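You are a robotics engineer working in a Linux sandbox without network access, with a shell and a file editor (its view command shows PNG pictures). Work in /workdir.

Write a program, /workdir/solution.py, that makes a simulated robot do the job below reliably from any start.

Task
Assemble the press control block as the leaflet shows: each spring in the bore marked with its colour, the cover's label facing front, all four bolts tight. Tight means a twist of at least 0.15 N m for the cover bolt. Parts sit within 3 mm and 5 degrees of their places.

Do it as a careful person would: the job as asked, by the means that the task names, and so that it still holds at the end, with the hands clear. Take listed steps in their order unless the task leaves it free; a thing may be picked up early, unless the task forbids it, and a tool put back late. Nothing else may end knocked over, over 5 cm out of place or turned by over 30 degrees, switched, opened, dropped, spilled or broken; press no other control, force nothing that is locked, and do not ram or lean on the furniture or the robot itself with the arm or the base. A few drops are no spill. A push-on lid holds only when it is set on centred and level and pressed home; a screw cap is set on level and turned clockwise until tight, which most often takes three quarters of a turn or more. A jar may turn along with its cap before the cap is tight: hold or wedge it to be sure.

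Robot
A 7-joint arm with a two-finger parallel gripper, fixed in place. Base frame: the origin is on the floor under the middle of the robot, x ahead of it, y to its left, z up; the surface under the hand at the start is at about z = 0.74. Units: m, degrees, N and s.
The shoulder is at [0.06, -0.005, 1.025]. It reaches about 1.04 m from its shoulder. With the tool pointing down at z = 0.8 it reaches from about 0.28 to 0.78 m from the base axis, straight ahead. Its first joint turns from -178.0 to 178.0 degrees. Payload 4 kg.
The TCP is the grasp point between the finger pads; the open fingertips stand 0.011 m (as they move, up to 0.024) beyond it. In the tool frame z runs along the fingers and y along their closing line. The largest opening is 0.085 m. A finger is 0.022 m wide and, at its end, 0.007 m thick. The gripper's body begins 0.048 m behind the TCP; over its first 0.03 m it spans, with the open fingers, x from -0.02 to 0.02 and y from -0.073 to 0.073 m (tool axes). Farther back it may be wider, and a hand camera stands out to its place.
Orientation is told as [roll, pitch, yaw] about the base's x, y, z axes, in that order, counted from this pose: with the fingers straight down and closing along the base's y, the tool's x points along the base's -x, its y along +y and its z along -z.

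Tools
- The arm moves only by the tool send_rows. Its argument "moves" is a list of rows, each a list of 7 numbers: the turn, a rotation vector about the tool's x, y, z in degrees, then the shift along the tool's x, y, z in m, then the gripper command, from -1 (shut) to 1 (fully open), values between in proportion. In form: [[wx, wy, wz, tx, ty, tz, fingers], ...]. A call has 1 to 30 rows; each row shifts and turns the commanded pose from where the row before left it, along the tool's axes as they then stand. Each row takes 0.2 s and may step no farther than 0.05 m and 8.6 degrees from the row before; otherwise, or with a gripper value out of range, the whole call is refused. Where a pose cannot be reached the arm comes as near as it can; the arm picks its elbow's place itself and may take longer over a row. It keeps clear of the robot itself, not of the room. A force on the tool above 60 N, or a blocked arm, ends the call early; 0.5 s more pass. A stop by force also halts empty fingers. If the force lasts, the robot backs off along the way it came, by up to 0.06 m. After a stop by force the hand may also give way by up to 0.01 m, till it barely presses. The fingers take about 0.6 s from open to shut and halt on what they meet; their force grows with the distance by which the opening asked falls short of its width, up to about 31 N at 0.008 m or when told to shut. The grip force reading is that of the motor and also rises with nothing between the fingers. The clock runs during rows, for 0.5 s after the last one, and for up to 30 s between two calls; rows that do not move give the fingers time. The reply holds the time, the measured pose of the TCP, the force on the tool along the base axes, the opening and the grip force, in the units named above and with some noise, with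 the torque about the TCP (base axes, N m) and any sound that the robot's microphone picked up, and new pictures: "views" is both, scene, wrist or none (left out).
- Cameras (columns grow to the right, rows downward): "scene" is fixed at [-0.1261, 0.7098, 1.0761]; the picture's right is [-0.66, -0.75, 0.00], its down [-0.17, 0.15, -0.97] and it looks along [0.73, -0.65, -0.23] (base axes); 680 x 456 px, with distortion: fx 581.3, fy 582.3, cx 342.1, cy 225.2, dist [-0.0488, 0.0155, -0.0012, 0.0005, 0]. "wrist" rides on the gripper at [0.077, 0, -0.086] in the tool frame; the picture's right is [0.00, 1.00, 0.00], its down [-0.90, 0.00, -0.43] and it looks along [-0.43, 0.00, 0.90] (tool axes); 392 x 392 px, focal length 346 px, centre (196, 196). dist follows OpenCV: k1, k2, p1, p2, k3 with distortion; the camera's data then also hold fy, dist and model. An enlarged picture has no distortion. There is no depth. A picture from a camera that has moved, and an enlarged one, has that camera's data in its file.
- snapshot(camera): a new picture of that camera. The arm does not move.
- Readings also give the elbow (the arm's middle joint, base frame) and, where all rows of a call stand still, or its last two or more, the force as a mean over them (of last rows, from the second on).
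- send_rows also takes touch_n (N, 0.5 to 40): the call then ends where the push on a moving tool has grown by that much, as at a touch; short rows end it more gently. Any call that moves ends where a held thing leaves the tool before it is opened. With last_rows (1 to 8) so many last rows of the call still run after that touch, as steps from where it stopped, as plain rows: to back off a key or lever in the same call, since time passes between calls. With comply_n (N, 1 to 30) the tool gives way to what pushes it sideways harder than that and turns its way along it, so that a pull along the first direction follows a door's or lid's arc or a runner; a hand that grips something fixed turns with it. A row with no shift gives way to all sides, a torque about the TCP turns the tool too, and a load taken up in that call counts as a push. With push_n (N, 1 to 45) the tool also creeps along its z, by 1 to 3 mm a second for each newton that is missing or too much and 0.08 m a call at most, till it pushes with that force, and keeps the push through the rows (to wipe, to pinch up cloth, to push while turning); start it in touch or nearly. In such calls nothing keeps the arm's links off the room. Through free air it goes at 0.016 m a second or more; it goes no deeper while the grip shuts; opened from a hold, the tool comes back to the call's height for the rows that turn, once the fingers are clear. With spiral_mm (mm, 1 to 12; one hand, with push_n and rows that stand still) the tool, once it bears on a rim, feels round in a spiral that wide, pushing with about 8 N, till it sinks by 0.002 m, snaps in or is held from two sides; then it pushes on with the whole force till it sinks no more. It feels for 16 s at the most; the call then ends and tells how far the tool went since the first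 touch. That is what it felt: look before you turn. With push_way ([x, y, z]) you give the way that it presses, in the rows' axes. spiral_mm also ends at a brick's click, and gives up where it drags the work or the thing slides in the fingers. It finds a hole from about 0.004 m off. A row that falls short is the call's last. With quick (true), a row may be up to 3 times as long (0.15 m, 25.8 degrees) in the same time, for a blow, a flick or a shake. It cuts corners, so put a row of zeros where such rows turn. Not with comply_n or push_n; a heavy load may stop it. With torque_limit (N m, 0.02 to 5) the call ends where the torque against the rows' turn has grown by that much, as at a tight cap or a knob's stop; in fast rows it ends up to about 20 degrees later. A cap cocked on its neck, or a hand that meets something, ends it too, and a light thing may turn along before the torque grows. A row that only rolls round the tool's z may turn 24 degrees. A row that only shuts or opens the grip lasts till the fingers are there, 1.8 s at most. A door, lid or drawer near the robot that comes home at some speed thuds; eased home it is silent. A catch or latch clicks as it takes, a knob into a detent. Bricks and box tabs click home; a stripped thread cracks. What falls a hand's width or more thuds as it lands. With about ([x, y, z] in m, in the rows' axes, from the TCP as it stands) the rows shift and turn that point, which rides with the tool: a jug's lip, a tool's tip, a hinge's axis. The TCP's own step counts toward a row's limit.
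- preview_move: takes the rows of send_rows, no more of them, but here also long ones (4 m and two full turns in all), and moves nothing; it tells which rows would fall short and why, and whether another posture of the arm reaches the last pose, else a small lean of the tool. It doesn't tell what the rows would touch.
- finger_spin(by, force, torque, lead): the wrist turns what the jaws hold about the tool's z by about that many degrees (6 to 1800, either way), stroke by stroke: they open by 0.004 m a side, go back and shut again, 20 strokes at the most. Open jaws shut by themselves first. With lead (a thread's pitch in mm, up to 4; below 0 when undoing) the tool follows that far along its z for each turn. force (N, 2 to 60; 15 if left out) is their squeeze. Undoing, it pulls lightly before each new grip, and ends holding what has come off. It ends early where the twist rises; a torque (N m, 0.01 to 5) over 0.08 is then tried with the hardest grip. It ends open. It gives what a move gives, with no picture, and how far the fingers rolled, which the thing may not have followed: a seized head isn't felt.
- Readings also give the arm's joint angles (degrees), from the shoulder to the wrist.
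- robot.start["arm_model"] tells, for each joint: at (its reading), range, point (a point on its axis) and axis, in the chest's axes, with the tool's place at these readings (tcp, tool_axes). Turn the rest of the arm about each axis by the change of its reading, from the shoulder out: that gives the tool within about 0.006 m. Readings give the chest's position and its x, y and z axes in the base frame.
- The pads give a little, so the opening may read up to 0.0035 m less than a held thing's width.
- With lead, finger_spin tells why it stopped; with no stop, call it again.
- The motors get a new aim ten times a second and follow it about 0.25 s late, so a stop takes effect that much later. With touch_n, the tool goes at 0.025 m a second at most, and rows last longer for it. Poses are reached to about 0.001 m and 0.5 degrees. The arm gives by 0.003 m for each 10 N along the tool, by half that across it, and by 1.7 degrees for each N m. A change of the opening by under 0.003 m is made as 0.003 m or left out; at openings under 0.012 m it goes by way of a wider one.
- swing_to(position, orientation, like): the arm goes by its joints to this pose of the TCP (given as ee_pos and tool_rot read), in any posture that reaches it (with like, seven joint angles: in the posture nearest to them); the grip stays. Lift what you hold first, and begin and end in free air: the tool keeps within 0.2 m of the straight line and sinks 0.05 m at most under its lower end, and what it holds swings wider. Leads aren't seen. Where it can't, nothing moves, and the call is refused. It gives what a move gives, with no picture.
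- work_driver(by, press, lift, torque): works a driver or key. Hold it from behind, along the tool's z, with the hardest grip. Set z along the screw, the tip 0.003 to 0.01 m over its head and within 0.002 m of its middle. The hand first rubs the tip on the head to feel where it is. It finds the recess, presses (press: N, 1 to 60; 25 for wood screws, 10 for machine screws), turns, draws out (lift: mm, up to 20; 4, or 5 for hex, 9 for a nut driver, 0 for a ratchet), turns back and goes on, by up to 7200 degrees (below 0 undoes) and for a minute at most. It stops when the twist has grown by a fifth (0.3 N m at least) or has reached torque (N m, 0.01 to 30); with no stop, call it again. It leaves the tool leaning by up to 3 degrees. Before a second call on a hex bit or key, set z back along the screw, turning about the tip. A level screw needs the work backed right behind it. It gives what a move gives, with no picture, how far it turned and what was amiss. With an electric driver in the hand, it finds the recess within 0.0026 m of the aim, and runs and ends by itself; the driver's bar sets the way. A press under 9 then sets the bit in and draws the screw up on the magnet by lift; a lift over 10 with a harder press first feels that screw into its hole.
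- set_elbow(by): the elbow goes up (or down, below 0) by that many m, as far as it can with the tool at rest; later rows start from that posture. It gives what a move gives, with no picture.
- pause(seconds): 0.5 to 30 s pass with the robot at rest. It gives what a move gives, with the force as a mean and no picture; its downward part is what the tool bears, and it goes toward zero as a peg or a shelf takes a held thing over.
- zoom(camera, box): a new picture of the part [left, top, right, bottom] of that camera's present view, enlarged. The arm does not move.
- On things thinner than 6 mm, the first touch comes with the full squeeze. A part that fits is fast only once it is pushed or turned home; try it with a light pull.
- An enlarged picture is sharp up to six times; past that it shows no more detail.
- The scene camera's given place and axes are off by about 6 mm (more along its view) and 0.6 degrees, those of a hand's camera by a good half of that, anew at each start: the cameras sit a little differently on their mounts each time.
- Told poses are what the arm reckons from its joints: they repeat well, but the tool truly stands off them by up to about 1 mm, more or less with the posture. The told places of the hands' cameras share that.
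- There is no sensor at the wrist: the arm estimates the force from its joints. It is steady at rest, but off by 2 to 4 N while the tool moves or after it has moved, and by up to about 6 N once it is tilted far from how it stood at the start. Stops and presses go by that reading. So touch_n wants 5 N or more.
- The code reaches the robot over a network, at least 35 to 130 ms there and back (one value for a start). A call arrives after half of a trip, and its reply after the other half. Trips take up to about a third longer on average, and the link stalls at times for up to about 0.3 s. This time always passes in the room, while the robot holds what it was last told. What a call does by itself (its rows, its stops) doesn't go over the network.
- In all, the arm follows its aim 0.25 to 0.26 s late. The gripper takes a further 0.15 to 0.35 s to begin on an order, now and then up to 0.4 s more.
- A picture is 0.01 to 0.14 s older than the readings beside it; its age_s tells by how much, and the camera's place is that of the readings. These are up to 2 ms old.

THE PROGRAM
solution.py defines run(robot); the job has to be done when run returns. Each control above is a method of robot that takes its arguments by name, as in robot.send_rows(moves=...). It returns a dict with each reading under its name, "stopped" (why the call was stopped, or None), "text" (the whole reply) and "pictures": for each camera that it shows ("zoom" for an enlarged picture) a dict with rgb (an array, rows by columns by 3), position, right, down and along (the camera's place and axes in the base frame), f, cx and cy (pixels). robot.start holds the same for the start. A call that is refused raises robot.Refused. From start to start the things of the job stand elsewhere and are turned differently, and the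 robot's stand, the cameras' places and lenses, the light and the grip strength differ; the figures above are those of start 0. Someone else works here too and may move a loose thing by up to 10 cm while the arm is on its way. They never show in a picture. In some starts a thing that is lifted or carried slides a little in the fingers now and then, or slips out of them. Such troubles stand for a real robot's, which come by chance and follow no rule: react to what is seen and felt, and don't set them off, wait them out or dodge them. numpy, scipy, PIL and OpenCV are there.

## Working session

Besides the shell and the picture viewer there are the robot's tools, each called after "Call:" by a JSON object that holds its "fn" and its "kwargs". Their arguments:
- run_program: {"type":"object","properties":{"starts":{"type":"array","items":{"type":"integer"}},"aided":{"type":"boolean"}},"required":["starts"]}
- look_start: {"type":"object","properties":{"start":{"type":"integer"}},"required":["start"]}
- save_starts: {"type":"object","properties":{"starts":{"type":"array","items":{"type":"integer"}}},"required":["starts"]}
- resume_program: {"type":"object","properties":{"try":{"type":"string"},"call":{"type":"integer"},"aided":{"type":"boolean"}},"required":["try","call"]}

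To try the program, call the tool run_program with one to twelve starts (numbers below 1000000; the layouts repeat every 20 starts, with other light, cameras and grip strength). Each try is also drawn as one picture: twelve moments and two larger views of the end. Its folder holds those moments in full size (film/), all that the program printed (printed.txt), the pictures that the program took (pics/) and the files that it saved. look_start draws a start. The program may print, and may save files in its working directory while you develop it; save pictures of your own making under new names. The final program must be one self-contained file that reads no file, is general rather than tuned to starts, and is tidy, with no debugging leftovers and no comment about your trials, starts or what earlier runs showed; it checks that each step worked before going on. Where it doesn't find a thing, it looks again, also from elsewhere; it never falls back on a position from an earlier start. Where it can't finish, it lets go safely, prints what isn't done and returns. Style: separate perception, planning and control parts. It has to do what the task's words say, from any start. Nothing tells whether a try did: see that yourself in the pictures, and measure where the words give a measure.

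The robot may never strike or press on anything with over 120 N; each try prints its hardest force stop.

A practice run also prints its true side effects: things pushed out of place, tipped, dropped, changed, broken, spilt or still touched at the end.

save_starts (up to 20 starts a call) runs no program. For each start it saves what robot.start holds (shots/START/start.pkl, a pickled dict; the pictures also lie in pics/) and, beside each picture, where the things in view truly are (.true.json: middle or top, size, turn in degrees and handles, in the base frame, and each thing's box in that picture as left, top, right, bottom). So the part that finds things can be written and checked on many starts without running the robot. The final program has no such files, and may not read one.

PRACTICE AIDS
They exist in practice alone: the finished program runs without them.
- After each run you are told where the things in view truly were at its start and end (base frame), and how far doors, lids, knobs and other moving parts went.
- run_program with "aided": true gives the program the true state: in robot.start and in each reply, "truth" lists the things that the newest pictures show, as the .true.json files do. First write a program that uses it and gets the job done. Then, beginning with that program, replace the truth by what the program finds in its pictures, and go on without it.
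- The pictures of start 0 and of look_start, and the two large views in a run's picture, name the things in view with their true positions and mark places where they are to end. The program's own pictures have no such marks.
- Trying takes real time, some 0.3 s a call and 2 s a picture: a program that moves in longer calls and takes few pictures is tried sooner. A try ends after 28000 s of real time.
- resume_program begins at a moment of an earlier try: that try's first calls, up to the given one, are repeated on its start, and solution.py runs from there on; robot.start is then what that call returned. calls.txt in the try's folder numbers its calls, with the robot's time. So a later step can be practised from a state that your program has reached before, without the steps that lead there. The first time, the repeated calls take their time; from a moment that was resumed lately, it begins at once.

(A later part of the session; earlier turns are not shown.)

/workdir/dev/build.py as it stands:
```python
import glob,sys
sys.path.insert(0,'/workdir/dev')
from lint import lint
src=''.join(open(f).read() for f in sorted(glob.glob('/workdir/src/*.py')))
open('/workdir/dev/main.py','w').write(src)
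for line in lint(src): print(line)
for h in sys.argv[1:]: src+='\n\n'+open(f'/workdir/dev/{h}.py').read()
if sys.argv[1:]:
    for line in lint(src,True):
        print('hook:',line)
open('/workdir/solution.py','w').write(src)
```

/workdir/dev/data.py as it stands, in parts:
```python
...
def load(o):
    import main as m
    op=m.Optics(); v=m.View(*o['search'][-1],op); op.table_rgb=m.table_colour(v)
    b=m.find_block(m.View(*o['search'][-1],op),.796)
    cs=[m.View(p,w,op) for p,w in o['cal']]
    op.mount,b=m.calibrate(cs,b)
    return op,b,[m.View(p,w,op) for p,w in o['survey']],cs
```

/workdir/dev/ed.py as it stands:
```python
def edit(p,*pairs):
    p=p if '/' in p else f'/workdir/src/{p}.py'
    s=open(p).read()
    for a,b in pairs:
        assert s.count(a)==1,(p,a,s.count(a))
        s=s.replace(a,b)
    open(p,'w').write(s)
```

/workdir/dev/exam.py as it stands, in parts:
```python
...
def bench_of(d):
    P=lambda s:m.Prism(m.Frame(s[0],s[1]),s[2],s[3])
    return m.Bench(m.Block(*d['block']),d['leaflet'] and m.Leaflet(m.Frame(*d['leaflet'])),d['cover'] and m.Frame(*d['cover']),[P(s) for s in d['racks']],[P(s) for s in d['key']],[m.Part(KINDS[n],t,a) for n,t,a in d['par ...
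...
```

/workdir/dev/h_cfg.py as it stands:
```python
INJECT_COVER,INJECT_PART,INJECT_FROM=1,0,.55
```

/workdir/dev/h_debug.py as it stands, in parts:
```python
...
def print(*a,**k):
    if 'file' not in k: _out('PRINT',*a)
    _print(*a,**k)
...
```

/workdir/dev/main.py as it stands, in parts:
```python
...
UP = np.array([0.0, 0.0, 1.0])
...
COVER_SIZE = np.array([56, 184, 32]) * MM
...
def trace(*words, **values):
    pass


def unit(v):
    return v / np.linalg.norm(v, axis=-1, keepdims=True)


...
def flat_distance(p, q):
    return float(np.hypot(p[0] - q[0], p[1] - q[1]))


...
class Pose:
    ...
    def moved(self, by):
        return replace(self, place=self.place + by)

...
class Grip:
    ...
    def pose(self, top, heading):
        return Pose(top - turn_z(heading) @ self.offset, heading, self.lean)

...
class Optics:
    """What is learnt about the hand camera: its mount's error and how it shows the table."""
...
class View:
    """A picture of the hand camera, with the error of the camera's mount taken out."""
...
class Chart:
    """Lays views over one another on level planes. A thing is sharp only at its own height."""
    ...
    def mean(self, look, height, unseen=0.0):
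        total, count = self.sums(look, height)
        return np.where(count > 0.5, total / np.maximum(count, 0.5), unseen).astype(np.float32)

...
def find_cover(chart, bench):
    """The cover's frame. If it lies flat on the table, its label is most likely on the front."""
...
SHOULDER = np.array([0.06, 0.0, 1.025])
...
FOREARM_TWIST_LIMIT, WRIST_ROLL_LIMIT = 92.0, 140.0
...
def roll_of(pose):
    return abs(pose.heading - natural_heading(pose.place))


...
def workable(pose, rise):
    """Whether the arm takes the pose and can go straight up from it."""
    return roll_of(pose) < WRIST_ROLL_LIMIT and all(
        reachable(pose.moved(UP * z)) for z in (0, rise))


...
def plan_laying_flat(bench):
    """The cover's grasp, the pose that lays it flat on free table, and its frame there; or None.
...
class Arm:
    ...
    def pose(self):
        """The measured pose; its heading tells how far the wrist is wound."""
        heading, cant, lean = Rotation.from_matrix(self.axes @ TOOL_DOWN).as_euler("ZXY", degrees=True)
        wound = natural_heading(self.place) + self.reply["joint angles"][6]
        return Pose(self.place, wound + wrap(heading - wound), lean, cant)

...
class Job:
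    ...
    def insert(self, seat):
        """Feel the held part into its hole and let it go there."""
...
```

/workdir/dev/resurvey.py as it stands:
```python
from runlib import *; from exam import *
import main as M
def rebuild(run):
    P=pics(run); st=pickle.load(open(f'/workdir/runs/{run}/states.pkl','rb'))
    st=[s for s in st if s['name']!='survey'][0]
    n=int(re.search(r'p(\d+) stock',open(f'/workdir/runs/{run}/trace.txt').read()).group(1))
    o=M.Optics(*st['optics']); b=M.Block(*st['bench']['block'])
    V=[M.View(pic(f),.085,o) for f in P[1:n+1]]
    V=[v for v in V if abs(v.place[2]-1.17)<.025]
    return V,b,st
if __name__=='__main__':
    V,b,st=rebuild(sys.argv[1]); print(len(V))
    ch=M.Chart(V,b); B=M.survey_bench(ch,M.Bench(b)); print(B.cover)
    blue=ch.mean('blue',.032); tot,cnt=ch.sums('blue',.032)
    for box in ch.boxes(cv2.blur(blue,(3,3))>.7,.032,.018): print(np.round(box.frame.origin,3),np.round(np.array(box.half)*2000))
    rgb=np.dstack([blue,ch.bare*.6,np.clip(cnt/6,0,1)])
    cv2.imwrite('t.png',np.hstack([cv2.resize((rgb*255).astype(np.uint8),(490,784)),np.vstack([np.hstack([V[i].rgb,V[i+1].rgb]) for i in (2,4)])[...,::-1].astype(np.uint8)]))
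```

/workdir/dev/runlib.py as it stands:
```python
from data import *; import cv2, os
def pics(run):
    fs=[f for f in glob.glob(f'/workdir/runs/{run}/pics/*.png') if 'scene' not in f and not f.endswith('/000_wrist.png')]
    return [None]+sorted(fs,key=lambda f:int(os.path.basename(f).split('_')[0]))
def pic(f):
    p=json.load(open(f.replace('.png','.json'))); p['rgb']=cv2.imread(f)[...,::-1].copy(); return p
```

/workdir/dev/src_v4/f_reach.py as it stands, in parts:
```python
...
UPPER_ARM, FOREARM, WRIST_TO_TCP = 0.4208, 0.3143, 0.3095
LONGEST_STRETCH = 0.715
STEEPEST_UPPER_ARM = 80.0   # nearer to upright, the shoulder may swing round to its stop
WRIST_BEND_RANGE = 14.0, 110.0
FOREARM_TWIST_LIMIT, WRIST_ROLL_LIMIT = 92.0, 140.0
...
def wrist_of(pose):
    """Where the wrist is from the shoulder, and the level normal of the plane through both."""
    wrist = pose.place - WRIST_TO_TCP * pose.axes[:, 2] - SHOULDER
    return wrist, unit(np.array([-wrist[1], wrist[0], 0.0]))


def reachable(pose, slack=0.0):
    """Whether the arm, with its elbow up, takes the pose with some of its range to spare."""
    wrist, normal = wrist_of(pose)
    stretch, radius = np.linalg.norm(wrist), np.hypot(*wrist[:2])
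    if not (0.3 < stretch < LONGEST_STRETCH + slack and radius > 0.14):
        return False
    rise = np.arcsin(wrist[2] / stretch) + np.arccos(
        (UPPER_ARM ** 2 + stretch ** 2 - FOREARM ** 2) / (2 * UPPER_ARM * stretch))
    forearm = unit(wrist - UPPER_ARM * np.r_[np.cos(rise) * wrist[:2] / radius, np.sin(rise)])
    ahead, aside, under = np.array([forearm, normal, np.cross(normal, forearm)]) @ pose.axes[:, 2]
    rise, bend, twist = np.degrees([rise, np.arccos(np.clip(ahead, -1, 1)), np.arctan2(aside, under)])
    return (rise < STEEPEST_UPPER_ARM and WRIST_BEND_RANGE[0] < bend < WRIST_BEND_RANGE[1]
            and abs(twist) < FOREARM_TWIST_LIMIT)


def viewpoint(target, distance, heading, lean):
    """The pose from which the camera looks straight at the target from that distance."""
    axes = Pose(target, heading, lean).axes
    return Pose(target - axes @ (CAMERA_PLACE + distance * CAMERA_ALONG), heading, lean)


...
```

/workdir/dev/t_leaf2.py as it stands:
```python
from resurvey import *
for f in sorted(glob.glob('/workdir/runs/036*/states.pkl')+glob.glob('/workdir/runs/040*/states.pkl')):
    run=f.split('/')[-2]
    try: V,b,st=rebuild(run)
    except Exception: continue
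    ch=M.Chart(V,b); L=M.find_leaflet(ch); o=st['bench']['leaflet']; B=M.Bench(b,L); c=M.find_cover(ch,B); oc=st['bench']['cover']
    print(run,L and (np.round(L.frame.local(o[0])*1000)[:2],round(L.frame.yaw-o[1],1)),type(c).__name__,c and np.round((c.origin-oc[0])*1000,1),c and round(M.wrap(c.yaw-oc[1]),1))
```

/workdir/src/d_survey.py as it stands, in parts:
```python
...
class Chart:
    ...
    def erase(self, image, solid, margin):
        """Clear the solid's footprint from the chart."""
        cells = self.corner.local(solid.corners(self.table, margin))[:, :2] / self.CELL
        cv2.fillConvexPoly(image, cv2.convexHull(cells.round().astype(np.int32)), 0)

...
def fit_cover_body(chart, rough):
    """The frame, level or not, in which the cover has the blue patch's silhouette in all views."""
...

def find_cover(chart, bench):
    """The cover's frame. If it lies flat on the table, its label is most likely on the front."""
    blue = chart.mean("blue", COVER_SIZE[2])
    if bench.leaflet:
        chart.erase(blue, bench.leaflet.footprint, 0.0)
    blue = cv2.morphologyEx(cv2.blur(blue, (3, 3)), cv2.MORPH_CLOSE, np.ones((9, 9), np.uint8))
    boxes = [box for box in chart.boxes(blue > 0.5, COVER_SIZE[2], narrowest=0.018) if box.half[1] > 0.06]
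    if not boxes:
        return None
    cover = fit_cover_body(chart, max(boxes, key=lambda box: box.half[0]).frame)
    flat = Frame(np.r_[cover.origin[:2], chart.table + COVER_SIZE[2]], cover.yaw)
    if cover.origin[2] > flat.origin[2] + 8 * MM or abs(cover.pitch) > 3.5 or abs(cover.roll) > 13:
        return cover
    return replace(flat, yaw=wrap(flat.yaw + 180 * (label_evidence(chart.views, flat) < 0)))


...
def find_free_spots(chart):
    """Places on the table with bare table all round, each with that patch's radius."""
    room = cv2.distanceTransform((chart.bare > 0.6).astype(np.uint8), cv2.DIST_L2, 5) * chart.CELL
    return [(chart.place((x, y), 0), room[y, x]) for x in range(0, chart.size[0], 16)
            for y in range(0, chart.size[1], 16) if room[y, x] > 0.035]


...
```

```bash
cd /workdir/dev; cat > /tmp/e6.py <<'E'
import sys; sys.path.insert(0,'/workdir/dev')
from ed import edit
s=open('/workdir/src/f_reach.py').read()
a=s.index('def reachable'); b=s.index('def viewpoint')
s=s[:a]+'''def posture(pose, slack=0.0):
    """With the elbow up: the upper arm's rise, the forearm's twist, the wrist's bend and its roll.

    None if the pose is too far or too near.
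    """
    wrist, normal = wrist_of(pose)
    stretch, radius = np.linalg.norm(wrist), np.hypot(*wrist[:2])
    if not (0.3 < stretch < LONGEST_STRETCH + slack and radius > 0.14):
        return None
    rise = np.arcsin(wrist[2] / stretch) + np.arccos(
        (UPPER_ARM ** 2 + stretch ** 2 - FOREARM ** 2) / (2 * UPPER_ARM * stretch))
    forearm = unit(wrist - UPPER_ARM * np.r_[np.cos(rise) * wrist[:2] / radius, np.sin(rise)])
    axes = pose.axes
    aside, under = np.array([normal, np.cross(normal, forearm)]) @ axes[:, 2]
    x, y, z = forearm @ axes
    return np.degrees([rise, np.arctan2(aside, under), np.arctan2(np.hypot(x, y), z), np.arctan2(y, x)])


def reachable(pose, slack=0.0, most_roll=180.0):
    """Whether the arm takes the pose with some of its range to spare."""
    angles = posture(pose, slack)
    if angles is None:
        return False
    rise, twist, bend, roll = angles
    return (rise < STEEPEST_UPPER_ARM and WRIST_BEND_RANGE[0] < bend < WRIST_BEND_RANGE[1]
            and abs(twist) < FOREARM_TWIST_LIMIT and abs(roll) <= most_roll)


'''+s[b:]
open('/workdir/src/f_reach.py','w').write(s)
E
python3 /tmp/e6.py; python3 build.py; cat check_plan.py; cat check_right.py
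```

```text
from exam import *; from main import *; import time
for s,d in pickle.load(open('benches.pkl','rb')).items():
    if len(sys.argv)>1 and str(s) not in sys.argv[1:]: continue
    bench=bench_of(d); b=bench.block; out=[]; t0=time.time(); worst=1
    out.append('sv%d cal%d'%(len(survey_poses(b)),len(with_room(bench,calibration_poses(b),hand_spheres(.085)))))
    for seat in assembly_seats(b)+[None]+bolt_seats():
        if seat is None:
            p=plan_cover(bench); out.append('C%d/%d/%d/v%d'%(p[0].lean,p[1],p[2]*1000,len(side_views(bench,bench.cover))) if p else 'NOCOVER'); bench.cover=None; bench.covered=True; continue
        p=plan_transfer(bench,seat,[q for q in bench.parts if q.kind is seat.kind])
        if not p: out.append('FAIL'+seat.kind.name); continue
        part,h,grip=p; pl=plan_placing(bench,seat,grip); bench.parts.remove(part); w=2*seat.kind.radius
        take=grip.pose(part.top,h); room=clearance([take],hand_spheres(w+.008),bench.solids(),b.table)[0]
        sp=np.vstack([hand_spheres(w),Grasp(take,w,part.spheres).held_spheres])
        r=plan_route(bench,take,grip.pose(seat.hover(b),pl[0]),sp); rr=clearance(r[:-1],sp,bench.solids(),b.table).min() if r[:-1] else 1; worst=min(worst,rr)
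        out.append('%d%s%s%s%s'%(grip.lean,(lambda a:'a%d'%round(a*1000) if abs(a)>.001 else '')(grip.offset[0]-top_grip(w,seat.kind.grip_depth,grip.lean).offset[0]),'!%d'%(room*1000) if room<.006 else '','d%d'%(pl[1]*1000) if pl[1]>.013 else '','U' if not all(reachable(q,.008) for q in r) else ''))
        bench.filled.append(seat)
    print(s,'%.0fs'%(time.time()-t0),'%.0f'%(worst*1000),*out)
from exam import *; from main import *; import time, collections
rng=np.random.default_rng(int(sys.argv[1])); C=collections.Counter(); fails=[]; tmax=0
B=pickle.load(open('benches.pkl','rb'))
for n in range(int(sys.argv[2])):
    s=int(rng.integers(20)); bench=bench_of(B[s]); part=bench.parts.pop(rng.integers(16)); K=part.kind; table=bench.block.table
    while True:
        c=part.top+np.r_[rng.normal(0,.035,2),0]; ax=turn_z(rng.uniform(0,360))@turn_y(K.lying_tilt)@UP
        if not K.ends_alike and K is not BOLT and rng.random()<.1: ax=-UP
        p=Part(K,c+ax*K.length/2,ax).resting(table)
        racks=[r for r in bench.racks if r.beside(p.middle)<-.004]
        if racks: p=p.resting(racks[0].frame.origin[2])
        sp=p.spheres
        if min((q.distance(sp[:,:3])-sp[:,3]).min() for q in bench.solids())>-.0003: break
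    p0=p; steps=[]
    for k in range(5):
        if p.tilt<1 and any(grasps_of(bench,Part(K,p.top))): break
        t=time.time(); plan=plan_righting(bench,p); tmax=max(tmax,time.time()-t)
        if not plan: steps.append('X'); break
        g,r=plan; p=carried(p,g.pose,r); steps.append('%d>%d(r%.2f,az%d)%s'%(g.pose.lean,r.lean,flat_distance(p.middle,SHOULDER),wrap(bearing(p.axis)-bearing(p.middle-SHOULDER)),'o'*int(abs(g.width-2*K.radius)>1e-6)))
        if K.ends_alike and p.tilt>90: p=p.reversed()
    else: steps.append('LOOP')
    C[len(steps) if steps[-1] not in('X','LOOP') else steps[-1]]+=1
    if len(steps)>2 or steps[-1] in('X','LOOP'):
        sp=p0.spheres; near=sorted((round(float((q.distance(sp[:,:3])-sp[:,3]).min()*1000)),round(float((q.frame.origin[2]-table)*1000))) for q in bench.solids())[:3]
        print(s,K.name,'r=%.2f z=%.0f'%(flat_distance(p0.middle,SHOULDER),(p0.lowest-table)*1000),'az=%.0f'%wrap(bearing(p0.axis)-bearing(p0.middle-SHOULDER)),steps,near)
print(C,tmax)
```

```bash
cd /workdir/dev; (python3 check_plan.py > r0.txt &  python3 check_right.py 1 150 > r1.txt; wait); cat > /tmp/e7.py <<'E'
import sys; sys.path.insert(0,'/workdir/dev')
from ed import edit
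edit('g_plan',
('''    return roll_of(pose) < WRIST_ROLL_LIMIT and all(
        reachable(pose.moved(UP * z)) for z in (0, rise))''','''    return roll_of(pose) < HEADING_LIMIT and all(
        reachable(pose.moved(UP * z), most_roll=WRIST_ROLL_LIMIT) for z in (0, rise))'''),
("if 0.4 < flat_distance(spot, SHOULDER) < 0.56]","if 0.4 + 0.06 * (lean > 40) < flat_distance(spot, SHOULDER) < 0.59]"),
("key=lambda pose: abs(roll_of(pose) - 1.3 * max(lean, 0))","key=lambda pose: abs(roll_of(pose) - 1.5 * max(lean, 0))"))
edit('f_reach',("FOREARM_TWIST_LIMIT, WRIST_ROLL_LIMIT = 92.0, 140.0","FOREARM_TWIST_LIMIT, WRIST_ROLL_LIMIT, HEADING_LIMIT = 92.0, 156.0, 140.0"))
E
python3 /tmp/e7.py; python3 build.py; (python3 check_plan.py > r2.txt &  python3 check_right.py 1 150 > r3.txt; wait); diff <(cut -d' ' -f1,3- r0.txt) <(cut -d' ' -f1,3- r2.txt); tail -1 r1.txt; cat r3.txt | cut -c1-200
```

```text
3,4c3,4
< 2 14 sv12 cal8 0 0 10 0 0 10d14 0 0 0 0 10 18 C0/-90/7/v17 0 0 10 10
< 3 16 sv12 cal8 0 0 18 0 10d14 18d14 0 0 0 10 0 0 C0/90/7/v19 0 0 0 0
---
> 2 14 sv12 cal8 0 0 10 0 0 10d14 0 0 0 0 10 18 C0/-90/7/v16 0 0 10 10
> 3 16 sv12 cal8 0 0 18 0 10d14 18d14 0 0 0 10 0 0 C0/90/7/v18 0 0 0 0
7c7
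< 6 17 sv12 cal8 0 0 0 0 0 18d14 0 0 0 10 0 10 C0/-90/7/v19 0 0 0 0
---
> 6 17 sv12 cal8 0 0 0 0 0 18d14 0 0 0 10 0 10 C0/-90/7/v18 0 0 0 0
9,12c9,12
< 8 13 sv12 cal8 0 0 18 0 0 25d14 0 0 0 10 0 0 C0/-90/3/v21 0 0 0 0
< 9 16 sv12 cal8 0 0 10 0 0 31d14 0 0 0 10 0 25 C0/-90/7/v17 0 10 10 10
< 10 16 sv12 cal8 0 0 10 0 0 10d14 0 0 0 10 0 0 C0/90/7/v18 0 0 0 0
< 11 16 sv12 cal8 0 0 0 0 0 25d14 0 0 0 10 0 0 C0/-90/7/v17 0 0 0 0
---
> 8 13 sv12 cal8 0 0 18 0 0 25d14 0 0 0 10 0 0 C0/-90/3/v19 0 0 0 0
> 9 16 sv12 cal8 0 0 10 0 0 31d14 0 0 0 10 0 25 C0/-90/7/v16 0 10 10 10
> 10 16 sv12 cal8 0 0 10 0 0 10d14 0 0 0 10 0 0 C0/90/7/v16 0 0 0 0
> 11 16 sv12 cal8 0 0 0 0 0 25d14 0 0 0 10 0 0 C0/-90/7/v15 0 0 0 0
15,17c15,17
< 14 16 sv12 cal8 0 0 10 0 10d14 37d14 0 0 0 10 0 0 C0/90/3/v18 0 0 0 0
< 15 16 sv12 cal8 0 0 18 0 0 0 0 0 0 10 0 10 C0/-90/7/v18 0 0 0 0
< 16 15 sv12 cal8 0 0 0 0 0 31d14 0 10 10 10 0 0 C0/90/7/v27 0 0 0 0
---
> 14 16 sv12 cal8 0 0 10 0 10d14 37d14 0 0 0 10 0 0 C0/90/3/v16 0 0 0 0
> 15 16 sv12 cal8 0 0 18 0 0 0 0 0 0 10 0 10 C0/-90/7/v16 0 0 0 0
> 16 15 sv12 cal8 0 0 0 0 0 31d14 0 10 10 10 0 0 C0/90/7/v26 0 0 0 0
Counter({2: 91, 1: 57, 'X': 2}) 3.930476188659668
12 cage r=0.86 z=0 az=150 ['X'] [(46, 54), (51, 0), (168, 18)]
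3 dowel r=0.47 z=0 az=72 ['X'] [(2, 56), (75, 32), (148, 18)]
Counter({2: 91, 1: 57, 'X': 2}) 2.2233052253723145
```

```bash
cd /workdir; python3 dev/build.py h_debug h_loose h_cfg h_inject
```

```text
(no output)
```

Call:
{"fn": "run_program", "kwargs": {"starts": [80,83,99,86], "aided": true}}

```text
start 80: the program ran to its end; ended at 627 s after 470 calls; force stops 0; side effects: none; picture: runs/045_start80/film.png
truly, at the start (base frame, m): valve cage middle [0.666, 0.271, 0.767], turned -66.0 degrees; hollow poppet middle [0.434, 0.325, 0.767], turned -10.0 degrees; green poppet spring middle [0.605, 0.335, 0.766], turned -90.0 degrees; valve cage middle [0.682, 0.334, 0.767], turned 115.0 degrees; hollow poppet middle [0.68, 0.412, 0.767], turned -100.0 degrees; red poppet spring middle [0.605, 0.427, 0.766], turned -90.0 degrees; valve cage middle [0.359, 0.377, 0.767], turned 57.0 degrees; hollow poppet middle [0.453, 0.199, 0.767], turned -92.0 degrees; blue poppet spring middle [0.605, 0.381, 0.766], turned -90.0 degrees; dowel pin middle [0.717, 0.024, 0.755], turned -172.0 degrees; dowel pin middle [0.711, -0.098, 0.755], turned -154.0 degrees; brass orifice middle [0.513, 0.109, 0.752], turned 154.0 degrees; blue control cover middle [0.492, -0.079, 0.756], turned 47.0 degrees; cover bolt middle [0.625, -0.16, 0.771], turned -90.0 degrees; cover bolt middle [0.625, -0.202, 0.771], turned -90.0 degrees; cover bolt middle [0.625, -0.244, 0.771], turned -90.0 degrees
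truly, at the end (base frame, m): blue control cover middle [0.579, 0.15, 0.812], turned -90.0 degrees; cover bolt middle [0.598, 0.068, 0.814], turned 14.0 degrees; cover bolt middle [0.562, 0.232, 0.814], turned 65.0 degrees; cover bolt middle [0.562, 0.068, 0.814], turned 59.0 degrees; cover bolt middle [0.598, 0.232, 0.814], turned 61.0 degrees; steel press block middle [0.58, 0.15, 0.768], turned -90.0 degrees; press control leaflet middle [0.862, 0.281, 0.873], turned -89.0 degrees; red hex key middle [0.535, -0.26, 0.785], turned -90.0 degrees
cover: let go on purpose
The block is assembled.
sim 627 real 599 pics 88

start 83: the program ran to its end; ended at 708 s after 517 calls; force stops 0; side effects: none; picture: runs/045_start83/film.png
truly, at the start (base frame, m): valve cage middle [0.402, 0.187, 0.767], turned -72.0 degrees; hollow poppet middle [0.733, 0.233, 0.767], turned -101.0 degrees; green poppet spring middle [0.605, 0.235, 0.766], turned -90.0 degrees; valve cage middle [0.769, 0.317, 0.767], turned 27.0 degrees; hollow poppet middle [0.786, 0.233, 0.767], turned -49.0 degrees; red poppet spring middle [0.605, 0.327, 0.766], turned -90.0 degrees; valve cage middle [0.686, 0.146, 0.767], turned 9.0 degrees; hollow poppet middle [0.494, 0.233, 0.767], turned 70.0 degrees; blue poppet spring middle [0.605, 0.281, 0.766], turned -90.0 degrees; dowel pin middle [0.504, 0.041, 0.755], turned 61.0 degrees; dowel pin middle [0.653, -0.074, 0.755], turned -93.0 degrees; brass orifice middle [0.679, -0.065, 0.752], turned 62.0 degrees; blue control cover middle [0.438, -0.072, 0.756], turned -81.0 degrees; cover bolt middle [0.625, -0.26, 0.771], turned -90.0 degrees; cover bolt middle [0.625, -0.302, 0.771], turned -90.0 degrees; cover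 bolt middle [0.625, -0.344, 0.771], turned -90.0 degrees
truly, at the end (base frame, m): blue control cover middle [0.58, 0.05, 0.812], turned -91.0 degrees; cover bolt middle [0.598, -0.032, 0.814], turned 11.0 degrees; cover bolt middle [0.562, 0.132, 0.814], turned 49.0 degrees; cover bolt middle [0.562, -0.032, 0.814], turned -116.0 degrees; cover bolt middle [0.598, 0.132, 0.814], turned 55.0 degrees; steel press block middle [0.58, 0.05, 0.768], turned -90.0 degrees; press control leaflet middle [0.899, -0.045, 0.873], turned -95.0 degrees; red hex key middle [0.535, -0.36, 0.785], turned -90.0 degrees
cage in the green bore: the cage is not where it was
cover: let go on purpose
cover: the cover had to be pushed into the open
The block is assembled.
sim 708 real 677 pics 119

start 99: the program ran to its end; ended at 1076 s after 779 calls; force stops 0; side effects: none; picture: runs/045_start99/film.png
truly, at the start (base frame, m): valve cage middle [0.271, 0.507, 0.767], turned -36.0 degrees; hollow poppet middle [0.159, 0.54, 0.767], turned 130.0 degrees; green poppet spring middle [0.398, 0.579, 0.759], turned 37.0 degrees; valve cage middle [0.181, 0.651, 0.767], turned 171.0 degrees; hollow poppet middle [0.253, 0.387, 0.767], turned -72.0 degrees; red poppet spring middle [0.267, 0.659, 0.766], turned -45.0 degrees; valve cage middle [0.155, 0.447, 0.767], turned -126.0 degrees; hollow poppet middle [0.315, 0.757, 0.767], turned 134.0 degrees; blue poppet spring middle [0.3, 0.626, 0.766], turned -45.0 degrees; dowel pin middle [0.728, 0.139, 0.755], turned -133.0 degrees; dowel pin middle [0.744, 0.311, 0.755], turned -14.0 degrees; brass orifice middle [0.566, 0.181, 0.752], turned 168.0 degrees; blue control cover middle [0.42, 0.259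, 0.756], turned -16.0 degrees; cover bolt middle [0.697, 0.258, 0.771], turned -45.0 degrees; cover bolt middle [0.726, 0.228, 0.771], turned -45.0 degrees; cover bolt middle [0.756, 0.199, 0.771], turned -45.0 degrees
truly, at the end (base frame, m): blue control cover middle [0.446, 0.445, 0.812], turned -45.0 degrees; cover bolt middle [0.4, 0.516, 0.814], turned 112.0 degrees; cover bolt middle [0.516, 0.4, 0.814], turned -103.0 degrees; cover bolt middle [0.375, 0.491, 0.814], turned 117.0 degrees; cover bolt middle [0.491, 0.375, 0.814], turned -65.0 degrees; steel press block middle [0.445, 0.445, 0.768], turned -45.0 degrees; red hex key middle [0.704, 0.124, 0.785], turned -45.0 degrees
cage in the blue bore: it slipped out of the fingers
poppet in the blue bore: it slipped out of the fingers
dowel 2: it slipped out of the fingers
dowel 2: it slipped out of the fingers
cover: let go on purpose
The block is assembled.
sim 1076 real 994 pics 171

start 86: the program ran to its end; ended at 515 s after 409 calls; force stops 0; side effects: none; picture: runs/045_start86/film.png
truly, at the start (base frame, m): valve cage middle [0.407, 0.229, 0.767], turned 117.0 degrees; hollow poppet middle [0.499, 0.453, 0.767], turned 177.0 degrees; green poppet spring middle [0.67, 0.181, 0.759], turned -107.0 degrees; valve cage middle [0.38, 0.425, 0.767], turned -97.0 degrees; hollow poppet middle [0.558, 0.258, 0.767], turned 51.0 degrees; red poppet spring middle [0.605, 0.327, 0.766], turned -90.0 degrees; valve cage middle [0.683, 0.286, 0.767], turned -138.0 degrees; hollow poppet middle [0.654, 0.517, 0.767], turned 85.0 degrees; blue poppet spring middle [0.605, 0.281, 0.766], turned -90.0 degrees; dowel pin middle [0.721, -0.32, 0.755], turned -54.0 degrees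; dowel pin middle [0.67, 0.149, 0.755], turned 125.0 degrees; brass orifice middle [0.682, -0.037, 0.752], turned 113.0 degrees; blue control cover middle [0.516, -0.163, 0.756], turned 95.0 degrees; cover bolt middle [0.625, -0.26, 0.771], turned -90.0 degrees; cover bolt middle [0.625, -0.302, 0.771], turned -90.0 degrees; cover bolt middle [0.625, -0.344, 0.771], turned -90.0 degrees
truly, at the end (base frame, m): valve cage middle [0.58, 0.05, 0.779], turned 166.0 degrees; hollow poppet middle [0.58, 0.049, 0.787], turned -146.0 degrees; green poppet spring middle [0.58, 0.107, 0.803], turned -102.0 degrees; valve cage middle [0.58, 0.107, 0.779], turned -59.0 degrees; hollow poppet middle [0.58, 0.107, 0.787], turned 114.0 degrees; red poppet spring middle [0.58, 0.049, 0.803], turned -47.0 degrees; valve cage middle [0.58, -0.005, 0.779], turned -81.0 degrees; hollow poppet middle [0.58, -0.005, 0.787], turned -47.0 degrees; blue poppet spring middle [0.58, -0.005, 0.803], turned 155.0 degrees; dowel pin middle [0.564, 0.022, 0.795], turned -116.0 degrees; dowel pin middle [0.596, 0.079, 0.795], turned -162.0 degrees; brass orifice middle [0.596, 0.022, 0.796], turned -152.0 degrees; blue control cover middle [0.571, -0.089, 0.768], turned -162.0 degrees; cover bolt middle [0.625, -0.26, 0.771], turned -90.0 degrees; cover bolt middle [0.625, -0.302, 0.771], turned -90.0 degrees; cover bolt middle [0.625, -0.344, 0.771], turned -90.0 degrees
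cover: let go on purpose
cover: the cover is not to be seen
cover: the cover is not to be seen
cover: the cover is not to be seen
Not done: cover, bolt 1, bolt 2, bolt 3, bolt 4
sim 515 real 494 pics 98
```

```bash
cd /workdir; for s in 80 83 99; do echo == $s; sed -n '/INJECT/,/STEP bolt/p' runs/045_start$s/trace.txt | grep  "body\|laying\|swing\|push\|label\|PRINT\|SOUND\|set down" | cut -c1-120; done; cd dev; cat > t_cov2.py <<'E'
from resurvey import *; import time
run='045_start86'; n=int(re.findall(r'p(\d+) stock',open(f'/workdir/runs/{run}/trace.txt').read())[1])
P=pics(run); st=pickle.load(open(f'/workdir/runs/{run}/states.pkl','rb'))[-1]
o=M.Optics(*st['optics']); B=bench_of(st['bench'])
V=[M.View(pic(f),.085,o) for f in P[n-11:n+1]]
ch=M.Chart(V,B.block); blue=ch.mean('blue',.032)
b2=cv2.morphologyEx(cv2.blur(blue, (3, 3)), cv2.MORPH_CLOSE, np.ones((9, 9), np.uint8))
im=(np.dstack([blue,(b2>.5)*.5,blue*0])*255).astype(np.uint8)[230:426,150:346]
M.trace=lambda *a,**k: print(a,k)
print(M.find_cover(ch,B))
cv2.imwrite('t.png',np.hstack([cv2.resize(im,(392,392))]+[V[i].rgb[...,::-1].astype(np.uint8) for i in (3,7,8)]))
E
python3 t_cov2.py
```

```text
== 80
404 p59 PRINT cover: let go on purpose
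437 p72 body cost=208.37 at=[535.92, -23.97, 783.92] angles=[65.65, -7.64, 86.3] 
437 p72 laying lean=7.64 roll=21.63 to=[420.92, 398.0, 772.97] cant=48.0 
467 p72 set down short=2.69 
472 p73 label evidence=0.24 upright=1.0 
== 83
468 p77 PRINT cover: let go on purpose
503 p90 body cost=233.2 at=[496.3, -40.58, 760.68] angles=[3.04, 6.24, 11.25] 
503 p90 pushing start=[493.31, 74.71, 783.31] end=[498.61, -25.15, 783.31] lean=0.0 
520 p90 PRINT cover: the cover had to be pushed into the open
555 p103 body cost=84.06 at=[500.21, -127.63, 755.71] angles=[3.25, 0.32, 1.08] 
564 p104 label evidence=0.32 upright=1.0 
== 99
852 p141 PRINT cover: let go on purpose
883 p154 body cost=127.64 at=[414.88, 293.37, 760.05] angles=[58.7, -0.49, 6.85] 
892 p155 label evidence=0.32 upright=0.0 
892 p155 swinging lean=0.0 roll=117.03 to=[173.71, 490.71, 772.07] yaw=166.95 
930 p156 label evidence=0.24 upright=1.0 
None
```

View /workdir/dev/t.png

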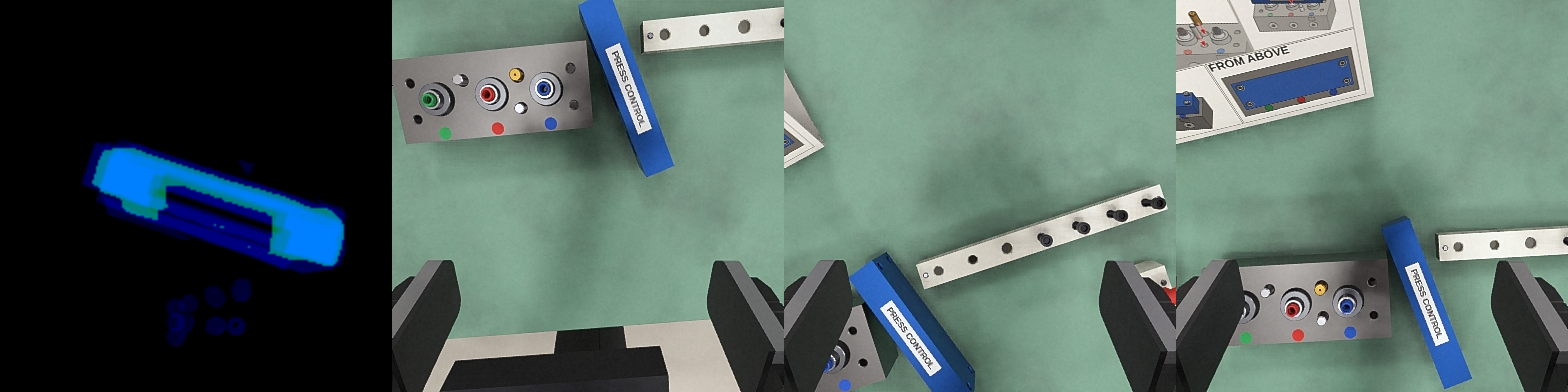

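```bash
cd /workdir/dev; python3 - <<'E'
s=open('/workdir/src/d_survey.py').read()
a=s.index('def find_cover'); b=s.index('    cover = fit_cover_body(chart, max')
s=s[:a]+'''def blue_slabs(chart, bench, height):
    """The long blue patches at that height, with what a label leaves out of them filled in."""
    blue = chart.mean("blue", height)
    if bench.leaflet:
        chart.erase(blue, bench.leaflet.footprint, 0.0)
    blue = cv2.morphologyEx(cv2.blur(blue, (3, 3)), cv2.MORPH_CLOSE, np.ones((15, 15), np.uint8))
    return [box for box in chart.boxes(blue > 0.5, height, narrowest=0.018) if box.half[1] > 0.06]


def find_cover(chart, bench):
    """The cover's frame. If it lies flat on the table, its label is most likely on the front."""
    boxes = blue_slabs(chart, bench, COVER_SIZE[2]) or blue_slabs(chart, bench, COVER_SIZE[0])
    if not boxes:
        return None
'''+s[b:]
open('/workdir/src/d_survey.py','w').write(s)
E
python3 build.py; cat >> t_cov2.py <<'E'
B.cover=M.find_cover(ch,B); B.free=M.find_free_spots(ch); p=M.plan_laying_flat(B); print(p and p[1])
E
python3 t_cov2.py | cut -c1-250; python3 t_leaf2.py | cut -d' ' -f1,5- | paste - - -; cat ../src/e_stray.py
```

```text
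('body',) {'cost': np.float64(73.10863160420743), 'at': array([572.5360518 , -90.2987336 , 770.05024307]), 'angles': array([108.00409954,  -1.2639549 ,  91.18409478])}
Slant(origin=array([ 0.56759868, -0.07508318,  0.76971969]), yaw=np.float64(108.00409954005642), pitch=np.float64(-1.2639548973416035), roll=np.float64(91.18409477611996))
('body',) {'cost': np.float64(73.10863160420743), 'at': array([572.5360518 , -90.2987336 , 770.05024307]), 'angles': array([108.00409954,  -1.2639549 ,  91.18409478])}
Pose(place=array([0.42066705, 0.29953461, 0.78724007]), heading=219.5084501916821, lean=0, cant=48.0)
036_start46 Frame [0.7 0.1 0. ] 0.2	036_start47 Frame [0.4 0.1 0. ] 0.4	036_start48 Frame [-0.3 -0.5  0. ] -0.1
036_start50 Frame [-0.3 -0.5  0. ] -0.2	036_start51 Frame [-0.3 -0.1  0. ] -0.3	036_start53 Frame [-1.6  0.1  0. ] -0.0
036_start55 Frame [-0.3 -0.   0. ] 0.1	036_start56 Frame [-3.9 -1.2  0. ] 0.0	036_start57 Frame [-0.9 -0.2  0. ] -0.3
036_start58 Frame [-0.4  0.5  0. ] 0.4	036_start59 Frame [-0.3 -0.5  0. ] 0.4	040_start100 Frame [ 0.  -0.1  0. ] -0.0
040_start101 Frame [ 0.  -0.1  0. ] -0.0	040_start102 Frame [-0. -0.  0.] -0.0	040_start103 Frame [-1.  -0.1  0. ] 0.1
040_start104 Frame [-0.  0.  0.] -0.0	040_start105 Frame [ 0.1 -0.   0. ] 0.0	040_start106 Frame [-0.  0.  0.] 0.0
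040_start107 np.float64(0.0)) Frame [0. 0. 0.] 0.0	040_start108 Frame [-0.  0.  0.] -0.0	040_start109 Frame [-0.  0.  0.] -0.0
040_start110 Frame [-0.  0.  0.] -0.0	040_start111 Frame [ 0. -0.  0.] 0.0	
# ---- Parts that have fallen or have been moved ----

NEUTRAL_SHADE = 0.35
FAINT_STREAK = 0.8
FLAT_BONUS = 0.06


def find_leads(chart, bench, kind, most=5):
    """Places that show the kind's look where no known thing accounts for it, the likeliest first."""
    body = bench.bodies()[-1 if bench.covered else 0]
    bases = [(0, None), (RACK_SIZES[:, 2].mean(), bench.racks),
             (body.frame.origin[2] - chart.table, [body])][:1 if kind.look == "grey" else 3]
    scores = {}
    for (base, supports), rise in product(bases, (kind.foot_radius, kind.length)):
        hiding = bench.lookalikes(kind, chart.table + base)
        score = chart.spots(kind.look, base + rise, kind.foot_radius, hiding)
        beside = np.ones_like(score)
        for solid in supports or []:
            chart.erase(beside, solid, 5 * MM)
        for solid in hiding:
            chart.erase(score, solid.footprint if solid is bench.leaflet else solid, MM)
        scores[base + rise] = score if supports is None else score * (1 - beside)
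    leads = []
    while len(leads) < most:
        height = max(scores, key=lambda height: scores[height].max())
        _, best, _, cell = cv2.minMaxLoc(scores[height])
        if best < 0.2:
            break
        leads.append(chart.place(cell, height))
        trace("lead", kind.name, best=best, at=leads[-1] * 1000)
        for score in scores.values():
            chart.erase(score, Prism(Frame(leads[-1], 0)), 0.025)
    if kind.look == "grey" and not bench.covered:   # on the block's top it shows only from close by
        leads += [bench.block.point(0, y, kind.length / 2) for y in (0.075, 0.025, -0.025, -0.075)]
    return leads


def silhouette_probes(kind):
    """Points in and around a part's silhouette, and how much each counts.

    Each row holds the way along the axis, the way across it, the end's bulge, the way past the
    end, and the weights of the kind's look and of streaks along the axis.
    """
    half = kind.length / 2
    flanks = [(half - depth, side * (share * kind.radius_at(depth) + out * MM), 0, 0, look / 16, streak / 16)
              for depth in np.linspace(2 * MM, kind.length - 2 * MM, 8) for side in (1, -1)
              for share, out, look, streak in ((0.3, 0, 0, 0.25), (1, -3.5, 0.25, 0.2), (1, -1.3, 0.4, 0.4),
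                                               (1, 1.3, -0.4, -0.35), (1, 3.5, -0.25, -0.2))]
    ends = [(end * half, across * radius, end * radius, end * out * MM, look / 6, streak / 6)
            for end, radius in ((1, kind.radius), (-1, kind.foot_radius)) for across in (-0.4, 0, 0.4)
            for out, look, streak in ((-1.8, 0.35, 0.2), (0, 0, -0.4), (1.3, -0.2, 0), (3.5, -0.15, -0.1))]
    return np.array(flanks + ends, float)


def silhouette_scores(views, images, probes, racks, middles, axes):
    """For each placing of a part: how much more the inside of its outline is like it than the outside."""
    along, across, bulge, past, look, streak = probes.T
    spine = middles[:, None] + along[:, None] * axes[:, None]
    sunk = np.any([rack.distance(spine) < 0 for rack in racks], axis=0)
    total = 0
    for view, image in zip(views, images):
        rays = unit(middles - view.place)
        side = unit(np.cross(axes, rays) + 1e-9)
        ahead = past + bulge * np.abs(np.sum(axes * rays, axis=1, keepdims=True))
        points = spine + across[:, None] * side[:, None] + ahead[..., None] * np.cross(rays, side)[:, None]
        shown, cosine, sine = np.moveaxis(view.sample(image, points), -1, 0)
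        twice = 2 * np.arctan2(*(view.project(middles + MM * axes) - view.project(middles)).T[::-1])
        total += (np.where(sunk, 0.4 * (look > 0) - NEUTRAL_SHADE, shown) @ look
                  + cosine @ streak * np.cos(twice) + sine @ streak * np.sin(twice))
    return total / len(views)


def cue_masks(view, bench, kind, near):
    """Where the view can show a part by its look, and where by its streaks: on the steel block."""
    by_look, off_block = view.clear.copy(), np.ones_like(view.clear)
    for solid in bench.lookalikes(kind, near[2]):
        view.blot(by_look, solid.corners(bench.block.table, MM))
    if kind.look == "grey":
        view.blot(off_block, Prism(bench.block, BLOCK_SIZE[:2] / 2 - 2 * MM).corners(bench.block.origin[2]))
    return by_look, view.clear * (1 - off_block)


def cue_image(view, masks, kind, near):
    """How much the view shows of the kind's look, then the cosine and sine of twice its streaks' way."""
    pixel = view.pixel_size(near) / MM
    x, y = view.gradients
    weight = masks[1] / ((x * x + y * y).sum(axis=-1) + (FAINT_STREAK * pixel) ** 2)
    image = np.dstack([masks[0] * (view.shade(kind.look) - NEUTRAL_SHADE),
                       weight * (y * y - x * x).sum(axis=-1), weight * (-2 * x * y).sum(axis=-1)])
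    return cv2.GaussianBlur(image, (0, 0), 0.7 / pixel)


def overlaps(kind, solids, middles, axes):
    """For each placing of a part: how deep it would stick in one of the solids."""
    spheres = Part(kind, UP * kind.length / 2).spheres
    centres = middles[:, None] + spheres[:, 2:3] * axes[:, None]
    return np.max([np.zeros(len(middles))] + [(spheres[:, 3] - solid.distance(centres)).max(axis=1)
                                              for solid in solids], axis=0)


def fit_silhouette(score_of, kind, seeds, floor, flat):
    """The best-scoring part, by random search from the seeds: flat on the floor, or anyhow over it."""
    random = np.random.default_rng(0)
    middles = random.choice(seeds, 2000 if flat else 6000)
    axes = random.normal(size=middles.shape)
    lying = Part(kind, UP, turn_y(kind.lying_tilt) @ UP).resting(floor)
    for spread in 4 * MM * 0.72 ** np.arange(9):
        if flat:
            axes = unit(axes * (1, 1, 0)) * lying.axis[0] + UP * lying.axis[2]
            middles[:, 2] = lying.middle[2]
        axes = unit(axes)
        reach = kind.length / 2 * np.abs(axes[:, 2]) + kind.foot_radius * np.hypot(*axes[:, :2].T)
        scores = score_of(middles, axes) - 0.05 * np.maximum(floor - MM + reach - middles[:, 2], 0) / MM
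        best = np.argsort(-scores)[:40]
        middle, axis, score = middles[best[0]], axes[best[0]], scores[best[0]]
        middles, axes = np.repeat(middles[best], 40, axis=0), np.repeat(axes[best], 40, axis=0)
        middles = middles + random.normal(0, spread, middles.shape)
        axes = axes + random.normal(0, 1.5 * spread / kind.length, axes.shape)
        axes[::4] *= -1
        middles[0], axes[0] = middle, axis
    return score, Part(kind, middle + axis * kind.length / 2, axis)


def likely_places(views, images, near, floor):
    """Places around `near` at which all views show something like a part."""
    ticks = np.arange(-0.04, 0.041, 2 * MM)
    grid = near + np.array(list(product(ticks, ticks, ticks)))
    grid = grid[grid[:, 2] > floor + 3 * MM]
    seen = [view.sample(cv2.GaussianBlur(image, (0, 0), 1.5 * MM / view.pixel_size(near)), grid)
            for view, image in zip(views, images)]
    seen = [cues[:, 0] + np.hypot(*cues[:, 1:].T) for cues in seen]
    filled = (np.min(seen, axis=0) + np.median(seen, axis=0)) / 2
    return grid[filled > max(filled.max() / 2, 0.05)]


def find_fallen(views, bench, kind, near):
    """The part that lies or leans around that place, by its silhouette; None if there is none."""
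    masks, table = [cue_masks(view, bench, kind, near) for view in views], bench.block.table
    images = [cue_image(view, mask, kind, near) for view, mask in zip(views, masks)]
    seeds, probes = likely_places(views, images, near, table), silhouette_probes(kind)
    if not len(seeds):
        return None
    solids = [solid for solid in bench.bodies() + bench.small_things() if solid.distance(near) < 0.08]

    def score_of(middles, axes):
        return (silhouette_scores(views, images, probes, bench.racks, middles, axes)
                - 0.02 * np.clip(overlaps(kind, solids, middles, axes) / MM - 0.5, 0, 8))

    best, part = fit_silhouette(score_of, kind, seeds, table, flat=False)
    trace("free", kind.name, score=best, tilt=part.tilt, mid=part.middle * 1000)
    for level in bench.levels(kind, part.middle):
        score, flat = fit_silhouette(score_of, kind, seeds, level, flat=True)
        trace("flat", kind.name, score=score, level=level * 1000)
        if score + FLAT_BONUS > best:
            best, part = score + FLAT_BONUS, flat
    probes[:, 4] *= (probes[:, 4] > 0) - NEUTRAL_SHADE
    in_view = silhouette_scores(views, [np.maximum(*pair)[..., None] * np.float32((1, 0, 0)) for pair in masks],
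                                probes, [], part.middle[None], part.axis[None])[0]
    trace("fallen", best=best, in_view=in_view)
    return part if best > 0.42 * max(in_view, 0.7) else None


def find_standing(views, bench, kind, near):
    """The part that stands near that place on its foot or on its top, by the rings on its end."""
    best, part = 0.58, None
    for level, rings in product(bench.levels(kind, near), filter(None, (kind.rings, kind.foot_rings))):
        outline = ring_outline(rings)
        rough = views[0].on_level(views[0].project(near), level + kind.length)
        end, _ = locate(views[0], outline, rough, 0.045)
        places, shares = zip(*(locate(view, outline, end, 2.5 * MM) for view in views))
        score = np.mean(shares) - 0.15 * max(np.max(np.linalg.norm(places - end, axis=1)) / MM - 1, 0)
        trace("standing", kind.name, level=level * 1000, share=score, foot=rings is not kind.rings, look=any(shows_look(view, kind, end) for view in views))
        if score > best and any(shows_look(view, kind, end) for view in views):
            best = score
            part = Part(kind, end) if rings is kind.rings else Part(kind, end - UP * kind.length, -UP)
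    return part


def ribbing(view, part):
    """How sharply the flank changes along the axis where the part should have its grooves."""
    depths = np.arange(*part.kind.ribbed, 0.25 * MM)
    side = unit(np.cross(part.axis, view.place - part.middle))
    turns = np.linspace(-0.7, 0.7, 15)[:, None]
    around = part.kind.radius * (np.cos(turns) * np.cross(side, part.axis) + np.sin(turns) * side)
    flank = part.top - depths[:, None, None] * part.axis + around
    brightness = np.log(view.sample(view.relative, flank).mean(axis=-1) + 0.05)
    return np.sort(np.abs(brightness[3:] - brightness[:-3]).mean(axis=1))[-len(depths) // 4:].mean()


def identify(views, bench, kind, near):
    """The part of this kind that the close views show near that place; None if there is none."""
    part = find_standing(views, bench, kind, near)
    if part and not any(solid.distance(part.middle) < 0 for solid in bench.small_things()):
        return part
    part = find_fallen(views, bench, kind, near)
    if part and kind.ribbed:
        trace("ribs", a=[ribbing(view, part) for view in views], b=[ribbing(view, part.reversed()) for view in views])
        return max(part, part.reversed(), key=lambda way: sum(ribbing(view, way) for view in views))
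    return part.reversed() if part and kind.ends_alike and part.tilt > 90 else part
```

```bash
cd /workdir; echo "INJECT_COVER,INJECT_PART,INJECT_FROM=0,.4,.7" > dev/h_cfg.py; python3 dev/build.py h_debug h_loose h_cfg h_inject
```

```text
(no output)
```

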